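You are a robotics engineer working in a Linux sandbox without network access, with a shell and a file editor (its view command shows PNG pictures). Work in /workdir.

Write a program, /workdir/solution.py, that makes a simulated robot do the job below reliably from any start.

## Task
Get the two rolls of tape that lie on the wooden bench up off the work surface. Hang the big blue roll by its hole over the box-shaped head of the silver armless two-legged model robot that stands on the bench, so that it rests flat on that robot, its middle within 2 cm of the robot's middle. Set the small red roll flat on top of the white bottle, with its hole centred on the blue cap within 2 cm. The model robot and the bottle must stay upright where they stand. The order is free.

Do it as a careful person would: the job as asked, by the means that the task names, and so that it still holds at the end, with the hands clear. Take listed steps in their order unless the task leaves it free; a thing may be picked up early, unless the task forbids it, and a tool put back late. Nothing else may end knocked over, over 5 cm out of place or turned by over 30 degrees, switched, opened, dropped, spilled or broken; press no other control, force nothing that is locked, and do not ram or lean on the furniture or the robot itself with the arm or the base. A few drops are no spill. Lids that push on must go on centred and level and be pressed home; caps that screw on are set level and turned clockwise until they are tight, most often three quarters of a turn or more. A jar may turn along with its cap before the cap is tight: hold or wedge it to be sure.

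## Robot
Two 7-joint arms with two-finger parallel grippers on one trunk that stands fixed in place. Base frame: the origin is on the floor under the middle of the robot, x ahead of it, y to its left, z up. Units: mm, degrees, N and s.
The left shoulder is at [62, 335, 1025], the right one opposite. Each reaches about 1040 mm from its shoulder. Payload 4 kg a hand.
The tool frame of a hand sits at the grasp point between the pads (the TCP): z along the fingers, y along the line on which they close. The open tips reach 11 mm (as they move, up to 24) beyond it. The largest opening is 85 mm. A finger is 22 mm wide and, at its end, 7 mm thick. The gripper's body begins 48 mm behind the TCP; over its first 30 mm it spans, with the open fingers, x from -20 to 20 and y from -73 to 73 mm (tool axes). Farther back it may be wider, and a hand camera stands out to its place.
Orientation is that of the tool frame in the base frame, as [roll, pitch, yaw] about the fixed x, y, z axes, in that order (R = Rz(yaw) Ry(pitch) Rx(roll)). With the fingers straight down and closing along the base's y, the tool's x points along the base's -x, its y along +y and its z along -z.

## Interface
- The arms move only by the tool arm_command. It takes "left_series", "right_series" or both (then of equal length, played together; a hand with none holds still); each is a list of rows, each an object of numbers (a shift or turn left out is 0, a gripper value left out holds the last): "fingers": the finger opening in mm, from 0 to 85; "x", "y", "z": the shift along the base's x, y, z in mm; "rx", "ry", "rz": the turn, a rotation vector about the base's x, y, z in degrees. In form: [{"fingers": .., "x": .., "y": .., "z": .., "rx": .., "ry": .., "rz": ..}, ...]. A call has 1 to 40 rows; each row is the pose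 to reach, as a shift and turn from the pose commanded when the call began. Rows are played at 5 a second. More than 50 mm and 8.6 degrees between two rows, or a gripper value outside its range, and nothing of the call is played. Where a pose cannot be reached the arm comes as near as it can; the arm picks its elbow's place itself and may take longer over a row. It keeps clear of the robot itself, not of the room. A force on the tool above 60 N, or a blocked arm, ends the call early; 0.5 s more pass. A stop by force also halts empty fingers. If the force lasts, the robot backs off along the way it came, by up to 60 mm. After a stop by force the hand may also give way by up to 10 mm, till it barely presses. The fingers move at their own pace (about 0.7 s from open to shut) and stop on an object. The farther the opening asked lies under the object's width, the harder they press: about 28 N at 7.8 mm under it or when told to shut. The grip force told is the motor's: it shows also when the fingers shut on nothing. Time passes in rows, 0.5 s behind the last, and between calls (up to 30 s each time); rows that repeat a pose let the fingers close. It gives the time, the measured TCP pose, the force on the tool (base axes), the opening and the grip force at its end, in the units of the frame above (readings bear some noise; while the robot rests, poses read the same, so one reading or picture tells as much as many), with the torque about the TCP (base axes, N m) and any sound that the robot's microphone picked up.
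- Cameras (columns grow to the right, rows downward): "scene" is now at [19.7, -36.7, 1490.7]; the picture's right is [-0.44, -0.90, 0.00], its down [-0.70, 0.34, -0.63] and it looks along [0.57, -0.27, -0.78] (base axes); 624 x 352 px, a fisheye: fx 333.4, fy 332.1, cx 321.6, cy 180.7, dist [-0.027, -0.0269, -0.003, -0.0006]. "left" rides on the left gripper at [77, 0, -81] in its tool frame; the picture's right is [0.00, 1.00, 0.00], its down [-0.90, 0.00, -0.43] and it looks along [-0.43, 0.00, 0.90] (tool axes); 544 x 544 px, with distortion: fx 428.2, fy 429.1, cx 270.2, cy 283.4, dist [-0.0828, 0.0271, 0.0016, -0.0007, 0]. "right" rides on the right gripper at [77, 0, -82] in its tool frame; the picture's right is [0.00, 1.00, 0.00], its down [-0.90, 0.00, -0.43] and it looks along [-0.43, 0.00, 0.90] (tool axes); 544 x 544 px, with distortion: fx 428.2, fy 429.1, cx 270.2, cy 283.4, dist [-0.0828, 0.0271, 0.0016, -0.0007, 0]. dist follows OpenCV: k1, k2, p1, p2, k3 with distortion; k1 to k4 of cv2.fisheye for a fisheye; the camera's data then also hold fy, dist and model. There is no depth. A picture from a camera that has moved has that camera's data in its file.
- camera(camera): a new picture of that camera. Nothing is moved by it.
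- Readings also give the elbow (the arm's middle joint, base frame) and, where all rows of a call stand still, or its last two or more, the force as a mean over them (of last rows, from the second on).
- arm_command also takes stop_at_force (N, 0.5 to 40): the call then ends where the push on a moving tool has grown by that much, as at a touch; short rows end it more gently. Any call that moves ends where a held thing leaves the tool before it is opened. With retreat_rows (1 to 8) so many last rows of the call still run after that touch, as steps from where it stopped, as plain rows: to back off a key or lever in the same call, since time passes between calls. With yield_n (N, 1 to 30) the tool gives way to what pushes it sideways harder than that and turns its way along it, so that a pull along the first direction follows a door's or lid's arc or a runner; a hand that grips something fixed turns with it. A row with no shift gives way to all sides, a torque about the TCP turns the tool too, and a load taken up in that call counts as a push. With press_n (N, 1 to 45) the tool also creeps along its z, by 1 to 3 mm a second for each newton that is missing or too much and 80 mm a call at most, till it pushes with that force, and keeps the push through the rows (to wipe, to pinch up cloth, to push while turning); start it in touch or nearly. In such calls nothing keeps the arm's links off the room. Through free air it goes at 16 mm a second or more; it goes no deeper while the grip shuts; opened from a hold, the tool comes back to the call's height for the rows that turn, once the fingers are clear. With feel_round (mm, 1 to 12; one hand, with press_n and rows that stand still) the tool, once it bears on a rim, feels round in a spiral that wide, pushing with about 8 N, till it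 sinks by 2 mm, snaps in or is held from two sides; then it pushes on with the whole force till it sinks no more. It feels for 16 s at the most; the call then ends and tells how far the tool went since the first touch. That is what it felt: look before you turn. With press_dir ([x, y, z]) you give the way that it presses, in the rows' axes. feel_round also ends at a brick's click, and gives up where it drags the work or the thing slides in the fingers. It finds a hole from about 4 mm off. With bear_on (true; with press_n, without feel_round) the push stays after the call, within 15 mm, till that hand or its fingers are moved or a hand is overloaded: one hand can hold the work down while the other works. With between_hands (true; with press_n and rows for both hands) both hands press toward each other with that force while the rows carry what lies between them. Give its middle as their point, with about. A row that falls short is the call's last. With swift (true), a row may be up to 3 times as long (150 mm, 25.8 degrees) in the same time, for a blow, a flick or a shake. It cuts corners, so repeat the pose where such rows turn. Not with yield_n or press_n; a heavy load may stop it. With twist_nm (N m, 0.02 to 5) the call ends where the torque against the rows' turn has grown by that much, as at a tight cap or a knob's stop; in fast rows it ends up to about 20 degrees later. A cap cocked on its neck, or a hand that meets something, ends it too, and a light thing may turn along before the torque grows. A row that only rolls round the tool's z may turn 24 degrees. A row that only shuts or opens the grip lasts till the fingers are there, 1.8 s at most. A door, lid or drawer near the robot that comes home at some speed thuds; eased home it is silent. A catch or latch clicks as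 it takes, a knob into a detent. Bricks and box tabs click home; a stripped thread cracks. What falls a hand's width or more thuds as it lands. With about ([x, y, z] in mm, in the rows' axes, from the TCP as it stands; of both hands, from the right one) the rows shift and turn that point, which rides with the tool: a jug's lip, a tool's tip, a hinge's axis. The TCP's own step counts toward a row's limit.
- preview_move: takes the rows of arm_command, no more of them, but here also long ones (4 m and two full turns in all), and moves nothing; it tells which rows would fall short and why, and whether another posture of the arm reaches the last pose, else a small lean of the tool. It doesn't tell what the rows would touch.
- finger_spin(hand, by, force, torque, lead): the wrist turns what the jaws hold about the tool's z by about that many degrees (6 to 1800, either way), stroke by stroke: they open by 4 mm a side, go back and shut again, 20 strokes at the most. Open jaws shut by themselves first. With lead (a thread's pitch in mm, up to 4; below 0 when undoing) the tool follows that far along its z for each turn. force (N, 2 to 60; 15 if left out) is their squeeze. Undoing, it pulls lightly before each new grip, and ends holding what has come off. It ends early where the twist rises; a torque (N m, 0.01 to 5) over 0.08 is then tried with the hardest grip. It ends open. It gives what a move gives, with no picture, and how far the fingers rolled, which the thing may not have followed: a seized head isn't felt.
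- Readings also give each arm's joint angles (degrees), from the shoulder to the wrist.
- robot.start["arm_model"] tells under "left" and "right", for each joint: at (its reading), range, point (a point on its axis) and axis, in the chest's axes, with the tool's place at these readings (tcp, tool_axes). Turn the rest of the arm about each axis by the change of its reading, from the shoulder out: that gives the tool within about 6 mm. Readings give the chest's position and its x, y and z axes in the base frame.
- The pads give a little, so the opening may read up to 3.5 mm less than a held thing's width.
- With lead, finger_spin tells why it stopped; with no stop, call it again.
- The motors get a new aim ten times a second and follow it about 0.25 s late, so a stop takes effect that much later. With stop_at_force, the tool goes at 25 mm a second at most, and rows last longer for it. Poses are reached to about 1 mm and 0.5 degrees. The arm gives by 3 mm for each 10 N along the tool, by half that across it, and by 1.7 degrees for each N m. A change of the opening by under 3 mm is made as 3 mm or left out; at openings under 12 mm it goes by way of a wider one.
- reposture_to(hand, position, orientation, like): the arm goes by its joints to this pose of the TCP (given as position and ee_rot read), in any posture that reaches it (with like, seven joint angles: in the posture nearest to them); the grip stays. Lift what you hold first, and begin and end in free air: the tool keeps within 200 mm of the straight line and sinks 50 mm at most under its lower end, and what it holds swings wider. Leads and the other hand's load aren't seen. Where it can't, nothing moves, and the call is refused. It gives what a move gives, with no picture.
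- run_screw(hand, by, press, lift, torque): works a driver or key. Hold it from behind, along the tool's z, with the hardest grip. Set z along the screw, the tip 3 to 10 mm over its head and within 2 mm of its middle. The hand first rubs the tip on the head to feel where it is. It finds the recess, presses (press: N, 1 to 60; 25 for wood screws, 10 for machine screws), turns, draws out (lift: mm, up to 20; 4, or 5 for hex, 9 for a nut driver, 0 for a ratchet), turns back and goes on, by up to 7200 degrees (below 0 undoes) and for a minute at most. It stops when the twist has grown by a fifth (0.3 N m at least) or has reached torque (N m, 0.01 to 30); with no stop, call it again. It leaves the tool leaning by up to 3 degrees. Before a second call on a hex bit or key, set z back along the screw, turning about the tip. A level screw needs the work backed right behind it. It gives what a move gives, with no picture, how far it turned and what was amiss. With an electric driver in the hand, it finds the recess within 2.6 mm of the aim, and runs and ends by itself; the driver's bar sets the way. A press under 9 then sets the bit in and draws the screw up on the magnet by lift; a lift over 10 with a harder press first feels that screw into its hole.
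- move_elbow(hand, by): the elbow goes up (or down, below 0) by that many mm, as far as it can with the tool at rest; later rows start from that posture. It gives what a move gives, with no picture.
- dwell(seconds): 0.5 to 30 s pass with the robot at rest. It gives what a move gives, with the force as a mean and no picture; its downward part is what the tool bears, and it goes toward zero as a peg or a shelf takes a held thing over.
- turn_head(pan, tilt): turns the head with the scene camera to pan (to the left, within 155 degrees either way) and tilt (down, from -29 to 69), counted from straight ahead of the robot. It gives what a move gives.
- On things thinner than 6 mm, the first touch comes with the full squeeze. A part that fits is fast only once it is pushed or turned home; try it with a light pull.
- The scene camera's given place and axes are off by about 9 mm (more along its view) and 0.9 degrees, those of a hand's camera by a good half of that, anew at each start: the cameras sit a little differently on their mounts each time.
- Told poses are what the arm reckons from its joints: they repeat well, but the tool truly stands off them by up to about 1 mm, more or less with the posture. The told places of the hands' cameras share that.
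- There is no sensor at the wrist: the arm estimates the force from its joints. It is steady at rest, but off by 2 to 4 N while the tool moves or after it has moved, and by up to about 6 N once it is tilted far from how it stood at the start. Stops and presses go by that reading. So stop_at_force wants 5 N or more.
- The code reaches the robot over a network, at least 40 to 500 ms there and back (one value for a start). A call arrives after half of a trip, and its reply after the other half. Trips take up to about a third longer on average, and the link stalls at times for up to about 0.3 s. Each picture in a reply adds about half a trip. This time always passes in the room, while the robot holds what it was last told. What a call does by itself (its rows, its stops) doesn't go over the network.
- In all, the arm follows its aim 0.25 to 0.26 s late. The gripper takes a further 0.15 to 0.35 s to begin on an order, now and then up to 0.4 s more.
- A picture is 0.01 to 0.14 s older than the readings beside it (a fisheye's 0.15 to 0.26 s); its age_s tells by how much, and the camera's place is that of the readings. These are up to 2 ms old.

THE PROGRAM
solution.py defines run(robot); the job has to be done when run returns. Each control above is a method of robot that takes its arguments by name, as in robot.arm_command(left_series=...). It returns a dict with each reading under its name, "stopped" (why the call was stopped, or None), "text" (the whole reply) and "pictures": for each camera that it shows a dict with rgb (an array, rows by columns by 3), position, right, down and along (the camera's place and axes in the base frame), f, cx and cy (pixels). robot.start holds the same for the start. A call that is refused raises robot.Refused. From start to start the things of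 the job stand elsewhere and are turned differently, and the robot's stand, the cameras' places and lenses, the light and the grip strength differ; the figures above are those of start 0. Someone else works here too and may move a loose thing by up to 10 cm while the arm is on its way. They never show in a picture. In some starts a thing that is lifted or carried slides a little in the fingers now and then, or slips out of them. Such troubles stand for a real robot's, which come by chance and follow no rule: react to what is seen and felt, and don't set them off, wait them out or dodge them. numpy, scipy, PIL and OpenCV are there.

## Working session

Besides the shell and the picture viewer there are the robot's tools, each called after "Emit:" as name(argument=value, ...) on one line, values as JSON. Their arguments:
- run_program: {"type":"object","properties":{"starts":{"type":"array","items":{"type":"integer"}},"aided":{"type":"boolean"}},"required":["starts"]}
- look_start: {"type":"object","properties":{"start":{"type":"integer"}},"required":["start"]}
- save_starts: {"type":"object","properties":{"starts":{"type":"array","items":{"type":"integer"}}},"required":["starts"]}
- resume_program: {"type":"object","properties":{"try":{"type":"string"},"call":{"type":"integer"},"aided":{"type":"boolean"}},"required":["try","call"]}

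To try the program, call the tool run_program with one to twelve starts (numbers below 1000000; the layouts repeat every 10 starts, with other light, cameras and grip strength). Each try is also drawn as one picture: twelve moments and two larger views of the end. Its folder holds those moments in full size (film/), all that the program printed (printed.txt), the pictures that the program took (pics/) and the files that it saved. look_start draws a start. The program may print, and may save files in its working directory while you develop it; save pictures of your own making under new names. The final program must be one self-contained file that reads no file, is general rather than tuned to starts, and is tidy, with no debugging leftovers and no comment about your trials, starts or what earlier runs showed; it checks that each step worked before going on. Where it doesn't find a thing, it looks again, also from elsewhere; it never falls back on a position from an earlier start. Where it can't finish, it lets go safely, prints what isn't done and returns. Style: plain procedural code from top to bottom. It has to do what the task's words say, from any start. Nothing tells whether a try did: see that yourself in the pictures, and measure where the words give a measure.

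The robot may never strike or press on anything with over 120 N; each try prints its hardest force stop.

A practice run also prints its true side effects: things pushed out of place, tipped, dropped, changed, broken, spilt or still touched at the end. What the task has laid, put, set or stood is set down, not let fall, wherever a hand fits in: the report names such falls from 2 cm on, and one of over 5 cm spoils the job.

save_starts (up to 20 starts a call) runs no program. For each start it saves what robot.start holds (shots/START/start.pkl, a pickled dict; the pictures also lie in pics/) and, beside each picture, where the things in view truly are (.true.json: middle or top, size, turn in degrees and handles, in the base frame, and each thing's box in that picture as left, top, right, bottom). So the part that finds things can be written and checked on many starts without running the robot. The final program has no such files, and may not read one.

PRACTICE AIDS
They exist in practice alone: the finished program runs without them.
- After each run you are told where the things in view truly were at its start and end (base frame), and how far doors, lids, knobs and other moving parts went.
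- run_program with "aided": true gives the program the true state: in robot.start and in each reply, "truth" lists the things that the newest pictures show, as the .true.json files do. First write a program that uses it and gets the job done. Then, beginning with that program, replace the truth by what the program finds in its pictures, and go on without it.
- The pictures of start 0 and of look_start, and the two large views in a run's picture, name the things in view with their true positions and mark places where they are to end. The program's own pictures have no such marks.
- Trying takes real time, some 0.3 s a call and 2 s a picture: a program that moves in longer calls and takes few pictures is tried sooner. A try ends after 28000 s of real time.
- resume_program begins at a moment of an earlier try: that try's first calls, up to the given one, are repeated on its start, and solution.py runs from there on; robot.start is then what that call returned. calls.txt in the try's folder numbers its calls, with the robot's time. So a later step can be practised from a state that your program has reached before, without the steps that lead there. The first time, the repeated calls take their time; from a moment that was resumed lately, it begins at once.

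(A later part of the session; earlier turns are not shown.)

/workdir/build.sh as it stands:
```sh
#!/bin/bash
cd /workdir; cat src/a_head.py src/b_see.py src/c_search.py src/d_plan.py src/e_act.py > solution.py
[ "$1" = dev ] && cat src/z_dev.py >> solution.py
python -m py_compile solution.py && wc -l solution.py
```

Emit:
run_program(starts=[100,101,102,103,104,105,106,107,108,109], aided=false)

```text
start 100: the program ran to its end; ended at 166 s after 79 calls; force stops 0; side effects: none; picture: runs/019_start100/film.png
truly, at the start (base frame, mm): masking tape middle [705.0, -142.0, 732.0], turned -91.0 degrees; linkage robot middle [752.0, -17.0, 897.0], turned 85.0 degrees; insulating tape middle [578.0, -21.0, 729.0], turned -83.0 degrees; alcohol bottle middle [670.0, 120.0, 794.0], turned -90.0 degrees; stilt robot right arm middle [530.0, 275.0, 1051.0], turned to -0.0 degrees (shut 0.0, open 100.0); stilt robot head middle [426.0, 294.0, 1104.0], turned to -0.0 degrees (shut -60.0, open 60.0); stilt robot middle [426.0, 290.0, 934.0], turned -90.0 degrees; stilt robot left arm middle [324.0, 318.0, 1051.0], turned to -0.0 degrees (shut 0.0, open 100.0); linkage robot head middle [755.0, -18.0, 1091.0], turned to 0.0 degrees (shut -60.0, open 60.0); lid middle [670.0, 120.0, 863.0], turned -90.0 degrees; black robot left arm middle [691.0, -383.0, 1095.0], turned to -0.0 degrees (shut 0.0, open 100.0); bicycle robot head middle [973.0, 241.0, 1086.0], turned to 0.0 degrees (shut -60.0, open 60.0)
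truly, at the end (base frame, mm): masking tape middle [753.0, -12.0, 1082.0], turned -115.0 degrees; linkage robot middle [752.0, -17.0, 897.0], turned 85.0 degrees; insulating tape middle [670.0, 120.0, 851.0], turned -73.0 degrees; alcohol bottle middle [670.0, 120.0, 794.0], turned -90.0 degrees; stilt robot left arm middle [324.0, 318.0, 1051.0], turned to -0.0 degrees (shut 0.0, open 100.0); linkage robot head middle [755.0, -18.0, 1091.0], turned to 0.0 degrees (shut -60.0, open 60.0); stilt robot head middle [426.0, 294.0, 1104.0], turned to -0.0 degrees (shut -60.0, open 60.0); black robot left arm middle [691.0, -383.0, 1095.0], turned to -0.0 degrees (shut 0.0, open 100.0); black robot head middle [795.0, -367.0, 1147.0], turned to -0.0 degrees (shut -60.0, open 60.0); stilt robot middle [426.0, 290.0, 934.0], turned -90.0 degrees; stilt robot right arm middle [530.0, 275.0, 1051.0], turned to -0.0 degrees (shut 0.0, open 100.0); black robot right arm middle [898.0, -346.0, 1095.0], turned to -0.0 degrees (shut 0.0, open 100.0); black robot middle [777.0, -369.0, 930.0], turned -90.0 degrees; lid middle [670.0, 120.0, 863.0], turned -90.0 degrees
truly, parts that move: stilt robot right arm turns from 0 (shut) to 100 (open) degrees: -0 at the start, -0 to -0 on the way, -0 at the end; stilt robot head turns from -60 (shut) to 60 (open) degrees: -0 at the start, -0 to -0 on the way, -0 at the end; stilt robot left arm turns from 0 (shut) to 100 (open) degrees: -0 at the start, -0 to -0 on the way, -0 at the end; linkage robot head turns from -60 (shut) to 60 (open) degrees: 0 at the start, 0 to 0 on the way, 0 at the end; black robot left arm turns from 0 (shut) to 100 (open) degrees: -0 at the start, -0 to -0 on the way, -0 at the end; bicycle robot head turns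 from -60 (shut) to 60 (open) degrees: 0 at the start, 0 to 0 on the way, 0 at the end; black robot head turns from -60 (shut) to 60 (open) degrees: -0 at the start, -0 to -0 on the way, -0 at the end; black robot right arm turns from 0 (shut) to 100 (open) degrees: -0 at the start, -0 to -0 on the way, -0 at the end
Done: the blue roll is on the model robot
Done: the red roll is on the bottle

start 101: the program ran to its end; ended at 138 s after 79 calls; force stops 0; side effects: none; picture: runs/019_start101/film.png
truly, at the start (base frame, mm): masking tape middle [638.0, -80.0, 732.0], turned 167.0 degrees; linkage robot middle [777.0, 3.0, 897.0], turned 175.0 degrees; insulating tape middle [594.0, 62.0, 729.0], turned 38.0 degrees; alcohol bottle middle [670.0, 170.0, 794.0], turned -90.0 degrees; stilt robot head middle [426.0, 344.0, 1104.0], turned to -0.0 degrees (shut -60.0, open 60.0); stilt robot left arm middle [324.0, 368.0, 1051.0], turned to -0.0 degrees (shut 0.0, open 100.0); stilt robot middle [426.0, 340.0, 934.0], turned -90.0 degrees
truly, at the end (base frame, mm): masking tape middle [782.0, -1.0, 1082.0], turned 111.0 degrees; linkage robot middle [777.0, 3.0, 897.0], turned 175.0 degrees; insulating tape middle [670.0, 170.0, 851.0], turned 41.0 degrees; alcohol bottle middle [670.0, 170.0, 794.0], turned -90.0 degrees; stilt robot left arm middle [324.0, 368.0, 1051.0], turned to -0.0 degrees (shut 0.0, open 100.0); black robot left arm middle [691.0, -333.0, 1095.0], turned to -0.0 degrees (shut 0.0, open 100.0); linkage robot head middle [778.0, 6.0, 1091.0], turned to -0.0 degrees (shut -60.0, open 60.0); stilt robot head middle [426.0, 344.0, 1104.0], turned to -0.0 degrees (shut -60.0, open 60.0); black robot head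 middle [795.0, -317.0, 1147.0], turned to -0.0 degrees (shut -60.0, open 60.0); stilt robot middle [426.0, 340.0, 934.0], turned -90.0 degrees; black robot right arm middle [898.0, -296.0, 1095.0], turned to -0.0 degrees (shut 0.0, open 100.0); black robot middle [777.0, -319.0, 930.0], turned -90.0 degrees
truly, parts that move: stilt robot head turns from -60 (shut) to 60 (open) degrees: -0 at the start, -0 to -0 on the way, -0 at the end; stilt robot left arm turns from 0 (shut) to 100 (open) degrees: -0 at the start, -0 to -0 on the way, -0 at the end; linkage robot head turns from -60 (shut) to 60 (open) degrees: 0 at the start, 0 to 0 on the way, -0 at the end; black robot head turns from -60 (shut) to 60 (open) degrees: -0 at the start, -0 to -0 on the way, -0 at the end; stilt robot right arm turns from 0 (shut) to 100 (open) degrees: -0 at the start, -0 to -0 on the way, -0 at the end; black robot left arm turns from 0 (shut) to 100 (open) degrees: -0 at the start, -0 to -0 on the way, -0 at the end; black robot right arm turns from 0 (shut) to 100 (open) degrees: -0 at the start, -0 to -0 on the way, -0 at the end; d string tuning peg turns from -180 (shut) to 180 (open) degrees: -0 at the start, -0 to -0 on the way, -0 at the end
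Done: the blue roll is on the model robot
Done: the red roll is on the bottle

start 102: the program ran to its end; ended at 304 s after 146 calls; force stops 0; side effects: none; picture: runs/019_start102/film.png
truly, at the start (base frame, mm): masking tape middle [700.0, -170.0, 732.0], turned -90.0 degrees; linkage robot middle [862.0, -51.0, 897.0], turned 152.0 degrees; insulating tape middle [714.0, -1.0, 729.0], turned 104.0 degrees; alcohol bottle middle [720.0, 120.0, 794.0], turned -90.0 degrees; stilt robot head middle [476.0, 294.0, 1104.0], turned to -0.0 degrees (shut -60.0, open 60.0); stilt robot left arm middle [374.0, 318.0, 1051.0], turned to -0.0 degrees (shut 0.0, open 100.0); stilt robot middle [476.0, 290.0, 934.0], turned -90.0 degrees; stilt robot right arm middle [580.0, 275.0, 1051.0], turned to -0.0 degrees (shut 0.0, open 100.0)
truly, at the end (base frame, mm): masking tape middle [864.0, -61.0, 1082.0], turned -95.0 degrees; linkage robot middle [862.0, -51.0, 897.0], turned 152.0 degrees; insulating tape middle [720.0, 120.0, 851.0], turned 114.0 degrees; alcohol bottle middle [720.0, 120.0, 794.0], turned -90.0 degrees; stilt robot left arm middle [374.0, 318.0, 1051.0], turned to -0.0 degrees (shut 0.0, open 100.0); stilt robot head middle [476.0, 294.0, 1104.0], turned to -0.0 degrees (shut -60.0, open 60.0); linkage robot head middle [864.0, -49.0, 1091.0], turned to -0.0 degrees (shut -60.0, open 60.0); black robot left arm middle [741.0, -383.0, 1095.0], turned to -0.0 degrees (shut 0.0, open 100.0); black robot head middle [845.0, -367.0, 1147.0], turned to -0.0 degrees (shut -60.0, open 60.0); stilt robot middle [476.0, 290.0, 934.0], turned -90.0 degrees; stilt robot right arm middle [580.0, 275.0, 1051.0], turned to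 -0.0 degrees (shut 0.0, open 100.0)
truly, parts that move: stilt robot head turns from -60 (shut) to 60 (open) degrees: -0 at the start, -0 to -0 on the way, -0 at the end; stilt robot left arm turns from 0 (shut) to 100 (open) degrees: -0 at the start, -0 to -0 on the way, -0 at the end; stilt robot right arm turns from 0 (shut) to 100 (open) degrees: -0 at the start, -0 to -0 on the way, -0 at the end; linkage robot head turns from -60 (shut) to 60 (open) degrees: 0 at the start, 0 to 0 on the way, -0 at the end; black robot head turns from -60 (shut) to 60 (open) degrees: -0 at the start, -0 to -0 on the way, -0 at the end; black robot left arm turns from 0 (shut) to 100 (open) degrees: -0 at the start, -0 to -0 on the way, -0 at the end; black robot right arm turns from 0 (shut) to 100 (open) degrees: -0 at the start, -0 to -0 on the way, -0 at the end; d string tuning peg turns from -180 (shut) to 180 (open) degrees: -0 at the start, -0 to -0 on the way, -0 at the end
blue roll: it slipped out of the fingers
blue roll: it slipped out of the fingers
The model robot is not to be found.
blue roll: it has nowhere to go
red roll: it slipped out of the fingers
Done: the blue roll is on the model robot
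Done: the red roll is on the bottle

start 103: the program ran to its end; ended at 160 s after 94 calls; force stops 0; side effects: none; picture: runs/019_start103/film.png
truly, at the start (base frame, mm): masking tape middle [684.0, -134.0, 732.0], turned 123.0 degrees; linkage robot middle [850.0, -54.0, 897.0], turned 161.0 degrees; insulating tape middle [715.0, 1.0, 729.0], turned -104.0 degrees; alcohol bottle middle [720.0, 120.0, 794.0], turned -90.0 degrees; stilt robot head middle [476.0, 294.0, 1104.0], turned to -0.0 degrees (shut -60.0, open 60.0); stilt robot left arm middle [374.0, 318.0, 1051.0], turned to -0.0 degrees (shut 0.0, open 100.0); stilt robot middle [476.0, 290.0, 934.0], turned -90.0 degrees; stilt robot right arm middle [580.0, 275.0, 1051.0], turned to -0.0 degrees (shut 0.0, open 100.0)
truly, at the end (base frame, mm): masking tape middle [854.0, -62.0, 1082.0], turned 113.0 degrees; linkage robot middle [850.0, -54.0, 897.0], turned 161.0 degrees; insulating tape middle [720.0, 121.0, 851.0], turned -96.0 degrees; alcohol bottle middle [720.0, 120.0, 794.0], turned -90.0 degrees; stilt robot left arm middle [374.0, 318.0, 1051.0], turned to -0.0 degrees (shut 0.0, open 100.0); linkage robot head middle [851.0, -52.0, 1091.0], turned to 0.0 degrees (shut -60.0, open 60.0); stilt robot head middle [476.0, 294.0, 1104.0], turned to -0.0 degrees (shut -60.0, open 60.0); black robot left arm middle [741.0, -383.0, 1095.0], turned to -0.0 degrees (shut 0.0, open 100.0); black robot head middle [845.0, -367.0, 1147.0], turned to -0.0 degrees (shut -60.0, open 60.0); stilt robot middle [476.0, 290.0, 934.0], turned -90.0 degrees; stilt robot right arm middle [580.0, 275.0, 1051.0], turned to -0.0 degrees (shut 0.0, open 100.0); black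 robot right arm middle [948.0, -346.0, 1095.0], turned to -0.0 degrees (shut 0.0, open 100.0)
truly, parts that move: stilt robot head turns from -60 (shut) to 60 (open) degrees: -0 at the start, -0 to -0 on the way, -0 at the end; stilt robot left arm turns from 0 (shut) to 100 (open) degrees: -0 at the start, -0 to -0 on the way, -0 at the end; stilt robot right arm turns from 0 (shut) to 100 (open) degrees: -0 at the start, -0 to -0 on the way, -0 at the end; linkage robot head turns from -60 (shut) to 60 (open) degrees: 0 at the start, 0 to 0 on the way, 0 at the end; black robot head turns from -60 (shut) to 60 (open) degrees: -0 at the start, -0 to -0 on the way, -0 at the end; black robot left arm turns from 0 (shut) to 100 (open) degrees: -0 at the start, -0 to -0 on the way, -0 at the end; black robot right arm turns from 0 (shut) to 100 (open) degrees: -0 at the start, -0 to -0 on the way, -0 at the end; d string tuning peg turns from -180 (shut) to 180 (open) degrees: -0 at the start, -0 to -0 on the way, -0 at the end
blue roll: it has slid too far in the fingers
Done: the blue roll is on the model robot
Done: the red roll is on the bottle

start 104: the program ran to its end; ended at 180 s after 91 calls; force stops 0; side effects: none; picture: runs/019_start104/film.png
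truly, at the start (base frame, mm): masking tape middle [675.0, -143.0, 732.0], turned 8.0 degrees; linkage robot middle [865.0, -32.0, 897.0], turned -90.0 degrees; insulating tape middle [694.0, -11.0, 729.0], turned 25.0 degrees; alcohol bottle middle [720.0, 120.0, 794.0], turned -90.0 degrees; stilt robot head middle [476.0, 294.0, 1104.0], turned to -0.0 degrees (shut -60.0, open 60.0); stilt robot left arm middle [374.0, 318.0, 1051.0], turned to -0.0 degrees (shut 0.0, open 100.0); stilt robot right arm middle [580.0, 275.0, 1051.0], turned to -0.0 degrees (shut 0.0, open 100.0); stilt robot middle [476.0, 290.0, 934.0], turned -90.0 degrees
truly, at the end (base frame, mm): masking tape middle [856.0, -22.0, 1082.0], turned 1.0 degrees; linkage robot middle [865.0, -32.0, 897.0], turned -90.0 degrees; insulating tape middle [719.0, 119.0, 850.0], turned 29.0 degrees; alcohol bottle middle [720.0, 120.0, 794.0], turned -90.0 degrees; stilt robot left arm middle [374.0, 318.0, 1051.0], turned to -0.0 degrees (shut 0.0, open 100.0); stilt robot head middle [476.0, 294.0, 1104.0], turned to -0.0 degrees (shut -60.0, open 60.0); linkage robot head middle [862.0, -31.0, 1091.0], turned to -0.0 degrees (shut -60.0, open 60.0); black robot left arm middle [741.0, -383.0, 1095.0], turned to -0.0 degrees (shut 0.0, open 100.0); black robot head middle [845.0, -367.0, 1147.0], turned to -0.0 degrees (shut -60.0, open 60.0); stilt robot middle [476.0, 290.0, 934.0], turned -90.0 degrees; stilt robot right arm middle [580.0, 275.0, 1051.0], turned to -0.0 degrees (shut 0.0, open 100.0); black robot right arm middle [948.0, -346.0, 1095.0], turned to -0.0 degrees (shut 0.0, open 100.0)
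truly, parts that move: stilt robot head turns from -60 (shut) to 60 (open) degrees: -0 at the start, -0 to -0 on the way, -0 at the end; stilt robot left arm turns from 0 (shut) to 100 (open) degrees: -0 at the start, -0 to -0 on the way, -0 at the end; stilt robot right arm turns from 0 (shut) to 100 (open) degrees: -0 at the start, -0 to -0 on the way, -0 at the end; linkage robot head turns from -60 (shut) to 60 (open) degrees: 0 at the start, 0 to 0 on the way, -0 at the end; black robot left arm turns from 0 (shut) to 100 (open) degrees: -0 at the start, -0 to -0 on the way, -0 at the end; black robot head turns from -60 (shut) to 60 (open) degrees: -0 at the start, -0 to -0 on the way, -0 at the end; black robot right arm turns from 0 (shut) to 100 (open) degrees: -0 at the start, -0 to -0 on the way, -0 at the end; d string tuning peg turns from -180 (shut) to 180 (open) degrees: -0 at the start, -0 to -0 on the way, -0 at the end
Done: the blue roll is on the model robot
Done: the red roll is on the bottle

start 105: the program ran to its end; ended at 149 s after 79 calls; force stops 0; side effects: none; picture: runs/019_start105/film.png
truly, at the start (base frame, mm): masking tape middle [650.0, -170.0, 732.0], turned -90.0 degrees; linkage robot middle [815.0, -32.0, 897.0], turned -90.0 degrees; insulating tape middle [635.0, -42.0, 729.0], turned -170.0 degrees; alcohol bottle middle [670.0, 120.0, 794.0], turned -90.0 degrees; stilt robot head middle [426.0, 294.0, 1104.0], turned to -0.0 degrees (shut -60.0, open 60.0); stilt robot left arm middle [324.0, 318.0, 1051.0], turned to -0.0 degrees (shut 0.0, open 100.0); stilt robot right arm middle [530.0, 275.0, 1051.0], turned to -0.0 degrees (shut 0.0, open 100.0); stilt robot middle [426.0,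 290.0, 934.0], turned -90.0 degrees
truly, at the end (base frame, mm): masking tape middle [813.0, -37.0, 1082.0], turned -84.0 degrees; linkage robot middle [815.0, -32.0, 897.0], turned -90.0 degrees; insulating tape middle [670.0, 120.0, 851.0], turned -159.0 degrees; alcohol bottle middle [670.0, 120.0, 794.0], turned -90.0 degrees; stilt robot left arm middle [324.0, 318.0, 1051.0], turned to -0.0 degrees (shut 0.0, open 100.0); stilt robot head middle [426.0, 294.0, 1104.0], turned to -0.0 degrees (shut -60.0, open 60.0); linkage robot head middle [812.0, -31.0, 1091.0], turned to 0.0 degrees (shut -60.0, open 60.0); black robot left arm middle [691.0, -383.0, 1095.0], turned to -0.0 degrees (shut 0.0, open 100.0); black robot head middle [795.0, -367.0, 1147.0], turned to -0.0 degrees (shut -60.0, open 60.0); stilt robot middle [426.0, 290.0, 934.0], turned -90.0 degrees; stilt robot right arm middle [530.0, 275.0, 1051.0], turned to -0.0 degrees (shut 0.0, open 100.0); black robot right arm middle [898.0, -346.0, 1095.0], turned to -0.0 degrees (shut 0.0, open 100.0); black robot middle [777.0, -369.0, 930.0], turned -90.0 degrees; lid middle [670.0, 120.0, 863.0], turned -90.0 degrees
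truly, parts that move: stilt robot head turns from -60 (shut) to 60 (open) degrees: -0 at the start, -0 to -0 on the way, -0 at the end; stilt robot left arm turns from 0 (shut) to 100 (open) degrees: -0 at the start, -0 to -0 on the way, -0 at the end; stilt robot right arm turns from 0 (shut) to 100 (open) degrees: -0 at the start, -0 to -0 on the way, -0 at the end; linkage robot head turns from -60 (shut) to 60 (open) degrees: 0 at the start, 0 to 0 on the way, 0 at the end; black robot left arm turns from 0 (shut) to 100 (open) degrees: -0 at the start, -0 to -0 on the way, -0 at the end; black robot head turns from -60 (shut) to 60 (open) degrees: -0 at the start, -0 to -0 on the way, -0 at the end; black robot right arm turns from 0 (shut) to 100 (open) degrees: -0 at the start, -0 to -0 on the way, -0 at the end; d string tuning peg turns from -180 (shut) to 180 (open) degrees: -0 at the start, -0 to -0 on the way, -0 at the end
Done: the blue roll is on the model robot
Done: the red roll is on the bottle

start 106: the program ran to its end; ended at 165 s after 90 calls; force stops 0; side effects: none; picture: runs/019_start106/film.png
truly, at the start (base frame, mm): masking tape middle [650.0, -120.0, 732.0], turned -90.0 degrees; linkage robot middle [810.0, -23.0, 897.0], turned -7.0 degrees; insulating tape middle [684.0, 56.0, 729.0], turned 137.0 degrees; alcohol bottle middle [585.0, 52.0, 794.0], turned -42.0 degrees; stilt robot head middle [426.0, 344.0, 1104.0], turned to -0.0 degrees (shut -60.0, open 60.0); stilt robot left arm middle [324.0, 368.0, 1051.0], turned to -0.0 degrees (shut 0.0, open 100.0); stilt robot middle [426.0, 340.0, 934.0], turned -90.0 degrees; black robot left arm middle [691.0, -333.0, 1095.0], turned to -0.0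 degrees (shut 0.0, open 100.0); lid middle [585.0, 52.0, 863.0], turned -42.0 degrees
truly, at the end (base frame, mm): masking tape middle [806.0, -35.0, 1082.0], turned -92.0 degrees; linkage robot middle [810.0, -23.0, 897.0], turned -7.0 degrees; insulating tape middle [582.0, 51.0, 851.0], turned 132.0 degrees; alcohol bottle middle [582.0, 50.0, 794.0], turned -40.0 degrees; stilt robot left arm middle [324.0, 368.0, 1051.0], turned to -0.0 degrees (shut 0.0, open 100.0); black robot left arm middle [691.0, -333.0, 1095.0], turned to -0.0 degrees (shut 0.0, open 100.0); stilt robot head middle [426.0, 344.0, 1104.0], turned to -0.0 degrees (shut -60.0, open 60.0); linkage robot head middle [809.0, -26.0, 1091.0], turned to -0.0 degrees (shut -60.0, open 60.0); black robot head middle [795.0, -317.0, 1147.0], turned to -0.0 degrees (shut -60.0, open 60.0); stilt robot middle [426.0, 340.0, 934.0], turned -90.0 degrees; black robot right arm middle [898.0, -296.0, 1095.0], turned to -0.0 degrees (shut 0.0, open 100.0); lid middle [582.0, 50.0, 863.0], turned -40.0 degrees; black robot middle [777.0, -319.0, 930.0], turned -90.0 degrees
truly, parts that move: stilt robot head turns from -60 (shut) to 60 (open) degrees: -0 at the start, -0 to -0 on the way, -0 at the end; stilt robot left arm turns from 0 (shut) to 100 (open) degrees: -0 at the start, -0 to -0 on the way, -0 at the end; black robot left arm turns from 0 (shut) to 100 (open) degrees: -0 at the start, -0 to -0 on the way, -0 at the end; black robot head turns from -60 (shut) to 60 (open) degrees: -0 at the start, -0 to -0 on the way, -0 at the end; linkage robot head turns from -60 (shut) to 60 (open) degrees: 0 at the start, 0 to 0 on the way, -0 at the end; stilt robot right arm turns from 0 (shut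) to 100 (open) degrees: -0 at the start, -0 to -0 on the way, -0 at the end; black robot right arm turns from 0 (shut) to 100 (open) degrees: -0 at the start, -0 to -0 on the way, -0 at the end; d string tuning peg turns from -180 (shut) to 180 (open) degrees: -0 at the start, -0 to -0 on the way, -0 at the end
blue roll: it is not where it was
red roll: there is no room or reach for the hand
red roll: there is no room or reach for the hand
red roll: there is no room or reach for the hand
Done: the blue roll is on the model robot
Done: the red roll is on the bottle

start 107: the program ran to its end; ended at 142 s after 79 calls; force stops 0; side effects: none; picture: runs/019_start107/film.png
truly, at the start (base frame, mm): masking tape middle [677.0, -182.0, 732.0], turned -88.0 degrees; linkage robot middle [842.0, -179.0, 897.0], turned 109.0 degrees; insulating tape middle [718.0, -49.0, 729.0], turned 150.0 degrees; alcohol bottle middle [720.0, 70.0, 794.0], turned -90.0 degrees; stilt robot head middle [476.0, 244.0, 1104.0], turned to -0.0 degrees (shut -60.0, open 60.0); stilt robot left arm middle [374.0, 268.0, 1051.0], turned to -0.0 degrees (shut 0.0, open 100.0); stilt robot right arm middle [580.0, 225.0, 1051.0], turned to -0.0 degrees (shut 0.0, open 100.0); stilt robot middle [476.0, 240.0, 934.0], turned -90.0 degrees
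truly, at the end (base frame, mm): masking tape middle [840.0, -176.0, 1082.0], turned -73.0 degrees; linkage robot middle [842.0, -179.0, 897.0], turned 109.0 degrees; insulating tape middle [720.0, 70.0, 851.0], turned 159.0 degrees; alcohol bottle middle [720.0, 70.0, 794.0], turned -90.0 degrees; stilt robot left arm middle [374.0, 268.0, 1051.0], turned to -0.0 degrees (shut 0.0, open 100.0); linkage robot head middle [845.0, -179.0, 1091.0], turned to 0.0 degrees (shut -60.0, open 60.0); stilt robot head middle [476.0, 244.0, 1104.0], turned to -0.0 degrees (shut -60.0, open 60.0); black robot left arm middle [741.0, -433.0, 1095.0], turned to -0.0 degrees (shut 0.0, open 100.0); black robot head middle [845.0, -417.0, 1147.0], turned to -0.0 degrees (shut -60.0, open 60.0); stilt robot right arm middle [580.0, 225.0, 1051.0], turned to -0.0 degrees (shut 0.0, open 100.0); stilt robot middle [476.0, 240.0, 934.0], turned -90.0 degrees; lid middle [720.0, 70.0, 863.0], turned -90.0 degrees
truly, parts that move: stilt robot head turns from -60 (shut) to 60 (open) degrees: -0 at the start, -0 to -0 on the way, -0 at the end; stilt robot left arm turns from 0 (shut) to 100 (open) degrees: -0 at the start, -0 to -0 on the way, -0 at the end; stilt robot right arm turns from 0 (shut) to 100 (open) degrees: -0 at the start, -0 to -0 on the way, -0 at the end; linkage robot head turns from -60 (shut) to 60 (open) degrees: 0 at the start, 0 to 0 on the way, 0 at the end; black robot left arm turns from 0 (shut) to 100 (open) degrees: -0 at the start, -0 to -0 on the way, -0 at the end; black robot head turns from -60 (shut) to 60 (open) degrees: -0 at the start, -0 to -0 on the way, -0 at the end; d string tuning peg turns from -180 (shut) to 180 (open) degrees: -0 at the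 start, -0 to -0 on the way, -0 at the end; a string tuning peg turns from -180 (shut) to 180 (open) degrees: 0 at the start, 0 to 0 on the way, 0 at the end
Done: the blue roll is on the model robot
Done: the red roll is on the bottle

start 108: the program ran to its end; ended at 139 s after 79 calls; force stops 0; side effects: none; picture: runs/019_start108/film.png
truly, at the start (base frame, mm): masking tape middle [700.0, -170.0, 732.0], turned -90.0 degrees; linkage robot middle [797.0, -31.0, 897.0], turned -88.0 degrees; insulating tape middle [638.0, -12.0, 729.0], turned -51.0 degrees; alcohol bottle middle [720.0, 120.0, 794.0], turned -90.0 degrees; stilt robot head middle [476.0, 294.0, 1104.0], turned to -0.0 degrees (shut -60.0, open 60.0); stilt robot left arm middle [374.0, 318.0, 1051.0], turned to -0.0 degrees (shut 0.0, open 100.0); stilt robot right arm middle [580.0, 275.0, 1051.0], turned to -0.0 degrees (shut 0.0, open 100.0); stilt robot middle [476.0, 290.0, 934.0], turned -90.0 degrees
truly, at the end (base frame, mm): masking tape middle [797.0, -38.0, 1082.0], turned -81.0 degrees; linkage robot middle [797.0, -31.0, 897.0], turned -88.0 degrees; insulating tape middle [720.0, 120.0, 851.0], turned -49.0 degrees; alcohol bottle middle [720.0, 120.0, 794.0], turned -90.0 degrees; linkage robot head middle [794.0, -31.0, 1091.0], turned to -0.0 degrees (shut -60.0, open 60.0); stilt robot left arm middle [374.0, 318.0, 1051.0], turned to -0.0 degrees (shut 0.0, open 100.0); stilt robot head middle [476.0, 294.0, 1104.0], turned to -0.0 degrees (shut -60.0, open 60.0); black robot left arm middle [741.0, -383.0, 1095.0], turned to -0.0 degrees (shut 0.0, open 100.0); black robot head middle [845.0, -367.0, 1147.0], turned to -0.0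 degrees (shut -60.0, open 60.0); stilt robot middle [476.0, 290.0, 934.0], turned -90.0 degrees; stilt robot right arm middle [580.0, 275.0, 1051.0], turned to -0.0 degrees (shut 0.0, open 100.0); black robot middle [827.0, -369.0, 930.0], turned -90.0 degrees
truly, parts that move: stilt robot head turns from -60 (shut) to 60 (open) degrees: -0 at the start, -0 to -0 on the way, -0 at the end; stilt robot left arm turns from 0 (shut) to 100 (open) degrees: -0 at the start, -0 to -0 on the way, -0 at the end; stilt robot right arm turns from 0 (shut) to 100 (open) degrees: -0 at the start, -0 to -0 on the way, -0 at the end; linkage robot head turns from -60 (shut) to 60 (open) degrees: 0 at the start, 0 to 0 on the way, -0 at the end; black robot head turns from -60 (shut) to 60 (open) degrees: -0 at the start, -0 to -0 on the way, -0 at the end; black robot left arm turns from 0 (shut) to 100 (open) degrees: -0 at the start, -0 to -0 on the way, -0 at the end; black robot right arm turns from 0 (shut) to 100 (open) degrees: -0 at the start, -0 to -0 on the way, -0 at the end; d string tuning peg turns from -180 (shut) to 180 (open) degrees: -0 at the start, -0 to -0 on the way, -0 at the end
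Done: the blue roll is on the model robot
Done: the red roll is on the bottle

start 109: the program ran to its end; ended at 177 s after 89 calls; force stops 0; side effects: none; picture: runs/019_start109/film.png
truly, at the start (base frame, mm): masking tape middle [630.0, -133.0, 732.0], turned -37.0 degrees; linkage robot middle [813.0, -78.0, 897.0], turned -180.0 degrees; insulating tape middle [598.0, 19.0, 729.0], turned 123.0 degrees; alcohol bottle middle [670.0, 120.0, 794.0], turned -90.0 degrees; stilt robot right arm middle [530.0, 275.0, 1051.0], turned to -0.0 degrees (shut 0.0, open 100.0); stilt robot head middle [426.0, 294.0, 1104.0], turned to -0.0 degrees (shut -60.0, open 60.0); stilt robot middle [426.0, 290.0, 934.0], turned -90.0 degrees; stilt robot left arm middle [324.0, 318.0, 1051.0], turned to -0.0 degrees (shut 0.0, open 100.0); lid middle [670.0, 120.0, 863.0], turned -90.0 degrees; bicycle robot head middle [973.0, 241.0, 1086.0], turned to 0.0 degrees (shut -60.0, open 60.0)
truly, at the end (base frame, mm): masking tape middle [812.0, -66.0, 1082.0], turned -27.0 degrees; linkage robot middle [813.0, -78.0, 897.0], turned -180.0 degrees; insulating tape middle [669.0, 120.0, 851.0], turned 126.0 degrees; alcohol bottle middle [670.0, 120.0, 794.0], turned -90.0 degrees; stilt robot left arm middle [324.0, 318.0, 1051.0], turned to -0.0 degrees (shut 0.0, open 100.0); linkage robot head middle [814.0, -75.0, 1091.0], turned to -0.0 degrees (shut -60.0, open 60.0); stilt robot head middle [426.0, 294.0, 1104.0], turned to -0.0 degrees (shut -60.0, open 60.0); black robot left arm middle [691.0, -383.0, 1095.0], turned to -0.0 degrees (shut 0.0, open 100.0); black robot head middle [795.0, -367.0, 1147.0], turned to -0.0 degrees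 (shut -60.0, open 60.0); stilt robot middle [426.0, 290.0, 934.0], turned -90.0 degrees; stilt robot right arm middle [530.0, 275.0, 1051.0], turned to -0.0 degrees (shut 0.0, open 100.0); black robot right arm middle [898.0, -346.0, 1095.0], turned to -0.0 degrees (shut 0.0, open 100.0); black robot middle [777.0, -369.0, 930.0], turned -90.0 degrees; lid middle [670.0, 120.0, 863.0], turned -90.0 degrees
truly, parts that move: stilt robot right arm turns from 0 (shut) to 100 (open) degrees: -0 at the start, -0 to -0 on the way, -0 at the end; stilt robot head turns from -60 (shut) to 60 (open) degrees: -0 at the start, -0 to -0 on the way, -0 at the end; stilt robot left arm turns from 0 (shut) to 100 (open) degrees: -0 at the start, -0 to -0 on the way, -0 at the end; bicycle robot head turns from -60 (shut) to 60 (open) degrees: 0 at the start, 0 to 0 on the way, 0 at the end; linkage robot head turns from -60 (shut) to 60 (open) degrees: 0 at the start, 0 to 0 on the way, -0 at the end; black robot left arm turns from 0 (shut) to 100 (open) degrees: -0 at the start, -0 to -0 on the way, -0 at the end; black robot head turns from -60 (shut) to 60 (open) degrees: -0 at the start, -0 to -0 on the way, -0 at the end; black robot right arm turns from 0 (shut) to 100 (open) degrees: -0 at the start, -0 to -0 on the way, -0 at the end
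Done: the blue roll is on the model robot
Done: the red roll is on the bottle
```

View /workdir/runs/019_start106/film.png

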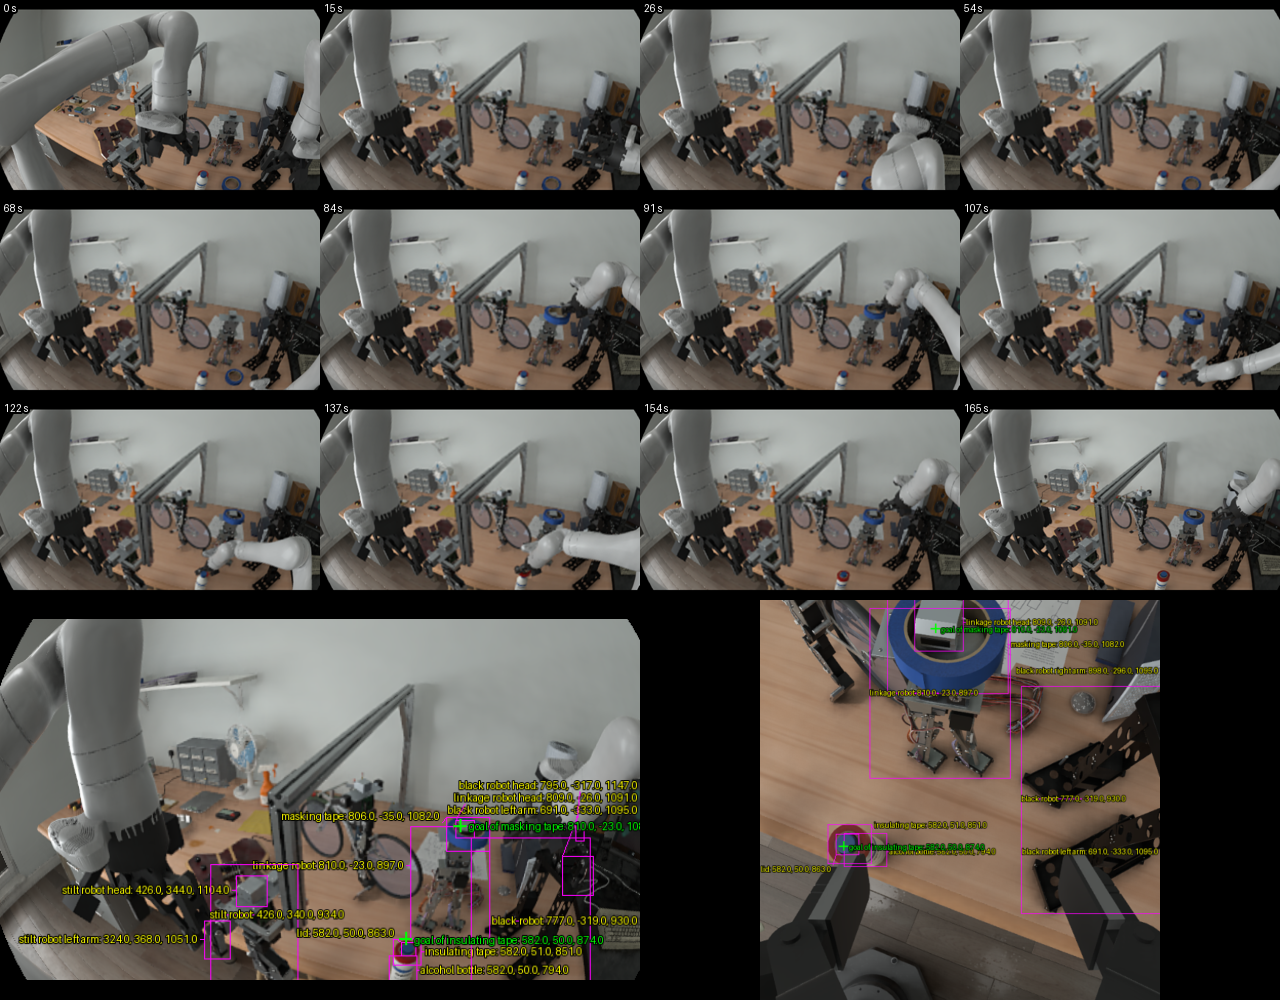

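```bash
cd /workdir && cp solution.py final_v1.py && cat show.py zoom.py; ls runs/019_start106 runs/019_start106/pics | head -80; grep -h "no room" runs/*/printed.txt | wc -l; grep -l "no room" runs/*/printed.txt; ls runs | grep "6$"
```

```text
# show.py RUN i j k ... : pictures with the fitted outlines
exec(open('t3.py').read().split("if __name__")[0])
run=sys.argv[1];L=pickle.load(open(run+'/log.pkl','rb'));O=pickle.load(open(run+'/over.pkl','rb'));ims=[]
idx=list(map(int,sys.argv[2:]))
for k in idx:
    p=raw(L[k]);o=[x for x in O if x[0]==k];p['free']=np.ones((544,544))
    if o: p['pose']=o[-1][4];p['free']=np.unpackbits(o[-1][3]).reshape(544,544)
    im=draw(p,[({t['name']:t for t in THINGS}[x[1]],x[2]) for x in o],2);w=540 if len(idx)>2 else 800
    im=cv2.resize(im,(w,w),interpolation=cv2.INTER_AREA);cv2.putText(im,f'{k} {L[k][0]}',(5,18),0,.6,(0,255,255),1);ims.append(im)
c=min(3,len(ims))
while len(ims)%c: ims.append(ims[0]*0)
cv2.imwrite('v/a.png',np.vstack([np.hstack(ims[i:i+c]) for i in range(0,len(ims),c)]))
# zoom.py RUN i j ... : crops round the last fitted thing
exec(open('t3.py').read().split("if __name__")[0])
run=sys.argv[1];L=pickle.load(open(run+'/log.pkl','rb'));O=pickle.load(open(run+'/over.pkl','rb'));ims=[]
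for k in map(int,sys.argv[2:]):
    p=raw(L[k]);o=[x for x in O if x[0]==k];p['pose']=o[-1][4];p['free']=np.ones((544,544))
    th={t['name']:t for t in THINGS}[o[0][1]];c=project(p,o[0][2][0]);r=int(1.35*th['outer']*430/distance(p['pose'][0],o[0][2][0]));x,y=np.clip(np.int32(c)-r,0,544-2*r)
    im=draw(p,[(th,o[0][2])],3)[3*y:3*(y+2*r),3*x:3*(x+2*r)];im=cv2.resize(im,(530,530),interpolation=cv2.INTER_AREA);cv2.putText(im,f'{k} {L[k][0]}',(5,18),0,.6,(0,255,255),1);ims.append(im)
c=min(3,len(ims))
while len(ims)%c: ims.append(ims[0]*0)
cv2.imwrite('v/a.png',np.vstack([np.hstack(ims[i:i+c]) for i in range(0,len(ims),c)]))
runs/019_start106:
calls.txt
film
film.png
pics
printed.txt
solution.py

runs/019_start106/pics:
000_left.json
000_left.png
000_right.json
000_right.png
000_scene.json
000_scene.png
006_right.json
006_right.png
009_right.json
009_right.png
011_right.json
011_right.png
013_right.json
013_right.png
016_right.json
016_right.png
018_right.json
018_right.png
021_right.json
021_right.png
023_right.json
023_right.png
025_right.json
025_right.png
030_right.json
030_right.png
034_right.json
034_right.png
036_right.json
036_right.png
040_right.json
040_right.png
044_right.json
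044_right.png
047_right.json
047_right.png
050_right.json
050_right.png
052_right.json
052_right.png
054_right.json
054_right.png
057_right.json
057_right.png
059_right.json
059_right.png
065_right.json
065_right.png
068_right.json
068_right.png
070_right.json
070_right.png
072_right.json
072_right.png
074_right.json
074_right.png
078_right.json
078_right.png
082_right.json
082_right.png
086_right.json
086_right.png
088_right.json
088_right.png
091_right.json
091_right.png
093_right.json
093_right.png
095_right.json
095_right.png
097_right.json
7
runs/013_start50/printed.txt
runs/013_start54/printed.txt
runs/014_start52/printed.txt
runs/019_start106/printed.txt
010_start26
011_start26
012_start46
019_start106
```

```bash
cd /workdir && ./build.sh dev
```

```text
1018 solution.py
```

Emit:
run_program(starts=[106,102], aided=true)

```text
start 106: the program ran to its end; ended at 155 s after 83 calls; force stops 0; side effects: none; picture: runs/020_start106/film.png
truly, at the start (base frame, mm): masking tape middle [650.0, -120.0, 732.0], turned -90.0 degrees; linkage robot middle [810.0, -23.0, 897.0], turned -7.0 degrees; insulating tape middle [684.0, 56.0, 729.0], turned 137.0 degrees; alcohol bottle middle [585.0, 52.0, 794.0], turned -42.0 degrees; stilt robot head middle [426.0, 344.0, 1104.0], turned to -0.0 degrees (shut -60.0, open 60.0); stilt robot left arm middle [324.0, 368.0, 1051.0], turned to -0.0 degrees (shut 0.0, open 100.0); stilt robot middle [426.0, 340.0, 934.0], turned -90.0 degrees; black robot left arm middle [691.0, -333.0, 1095.0], turned to -0.0 degrees (shut 0.0, open 100.0); lid middle [585.0, 52.0, 863.0], turned -42.0 degrees
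truly, at the end (base frame, mm): masking tape middle [809.0, -35.0, 1082.0], turned -98.0 degrees; linkage robot middle [810.0, -23.0, 897.0], turned -7.0 degrees; insulating tape middle [581.0, 51.0, 851.0], turned 133.0 degrees; alcohol bottle middle [581.0, 49.0, 794.0], turned -40.0 degrees; stilt robot left arm middle [324.0, 368.0, 1051.0], turned to -0.0 degrees (shut 0.0, open 100.0); black robot left arm middle [691.0, -333.0, 1095.0], turned to -0.0 degrees (shut 0.0, open 100.0); stilt robot head middle [426.0, 344.0, 1104.0], turned to -0.0 degrees (shut -60.0, open 60.0); linkage robot head middle [809.0, -26.0, 1091.0], turned to -0.0 degrees (shut -60.0, open 60.0); black robot head middle [795.0, -317.0, 1147.0], turned to -0.0 degrees (shut -60.0, open 60.0); stilt robot middle [426.0, 340.0, 934.0], turned -90.0 degrees; black robot right arm middle [898.0, -296.0, 1095.0], turned to -0.0 degrees (shut 0.0, open 100.0); lid middle [581.0, 49.0, 863.0], turned -40.0 degrees; black robot middle [777.0, -319.0, 930.0], turned -90.0 degrees
truly, parts that move: stilt robot head turns from -60 (shut) to 60 (open) degrees: -0 at the start, -0 to -0 on the way, -0 at the end; stilt robot left arm turns from 0 (shut) to 100 (open) degrees: -0 at the start, -0 to -0 on the way, -0 at the end; black robot left arm turns from 0 (shut) to 100 (open) degrees: -0 at the start, -0 to -0 on the way, -0 at the end; black robot head turns from -60 (shut) to 60 (open) degrees: -0 at the start, -0 to -0 on the way, -0 at the end; linkage robot head turns from -60 (shut) to 60 (open) degrees: 0 at the start, 0 to 0 on the way, -0 at the end; stilt robot right arm turns from 0 (shut) to 100 (open) degrees: -0 at the start, -0 to -0 on the way, -0 at the end; black robot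 right arm turns from 0 (shut) to 100 (open) degrees: -0 at the start, -0 to -0 on the way, -0 at the end; d string tuning peg turns from -180 (shut) to 180 (open) degrees: -0 at the start, -0 to -0 on the way, -0 at the end
red roll: there is no room or reach for the hand
red roll: there is no room or reach for the hand
Done: the blue roll is on the model robot
Done: the red roll is on the bottle
pics 33 jmax [ 54  61  70 135  79 101 149]

start 102: the program ran to its end; ended at 176 s after 84 calls; force stops 0; side effects: none; picture: runs/020_start102/film.png
truly, at the start (base frame, mm): masking tape middle [700.0, -170.0, 732.0], turned -90.0 degrees; linkage robot middle [862.0, -51.0, 897.0], turned 152.0 degrees; insulating tape middle [714.0, -1.0, 729.0], turned 104.0 degrees; alcohol bottle middle [720.0, 120.0, 794.0], turned -90.0 degrees; stilt robot head middle [476.0, 294.0, 1104.0], turned to -0.0 degrees (shut -60.0, open 60.0); stilt robot left arm middle [374.0, 318.0, 1051.0], turned to -0.0 degrees (shut 0.0, open 100.0); stilt robot middle [476.0, 290.0, 934.0], turned -90.0 degrees; stilt robot right arm middle [580.0, 275.0, 1051.0], turned to -0.0 degrees (shut 0.0, open 100.0)
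truly, at the end (base frame, mm): masking tape middle [863.0, -60.0, 1082.0], turned -91.0 degrees; linkage robot middle [862.0, -51.0, 897.0], turned 152.0 degrees; insulating tape middle [720.0, 120.0, 851.0], turned 97.0 degrees; alcohol bottle middle [720.0, 120.0, 794.0], turned -90.0 degrees; stilt robot left arm middle [374.0, 318.0, 1051.0], turned to -0.0 degrees (shut 0.0, open 100.0); stilt robot head middle [476.0, 294.0, 1104.0], turned to -0.0 degrees (shut -60.0, open 60.0); linkage robot head middle [864.0, -49.0, 1091.0], turned to -0.0 degrees (shut -60.0, open 60.0); black robot left arm middle [741.0, -383.0, 1095.0], turned to -0.0 degrees (shut 0.0, open 100.0); black robot head middle [845.0, -367.0, 1147.0], turned to -0.0 degrees (shut -60.0, open 60.0); stilt robot middle [476.0, 290.0, 934.0], turned -90.0 degrees; stilt robot right arm middle [580.0, 275.0, 1051.0], turned to -0.0 degrees (shut 0.0, open 100.0)
truly, parts that move: stilt robot head turns from -60 (shut) to 60 (open) degrees: -0 at the start, -0 to -0 on the way, -0 at the end; stilt robot left arm turns from 0 (shut) to 100 (open) degrees: -0 at the start, -0 to -0 on the way, -0 at the end; stilt robot right arm turns from 0 (shut) to 100 (open) degrees: -0 at the start, -0 to -0 on the way, -0 at the end; linkage robot head turns from -60 (shut) to 60 (open) degrees: 0 at the start, 0 to 0 on the way, -0 at the end; black robot head turns from -60 (shut) to 60 (open) degrees: -0 at the start, -0 to -0 on the way, -0 at the end; black robot left arm turns from 0 (shut) to 100 (open) degrees: -0 at the start, -0 to -0 on the way, -0 at the end; black robot right arm turns from 0 (shut) to 100 (open) degrees: -0 at the start, -0 to -0 on the way, -0 at the end; d string tuning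 peg turns from -180 (shut) to 180 (open) degrees: -0 at the start, -0 to -0 on the way, -0 at the end
blue roll: it is not where it was
Done: the blue roll is on the model robot
Done: the red roll is on the bottle
pics 33 jmax [ 54  59  68 130  79 101 151]
```

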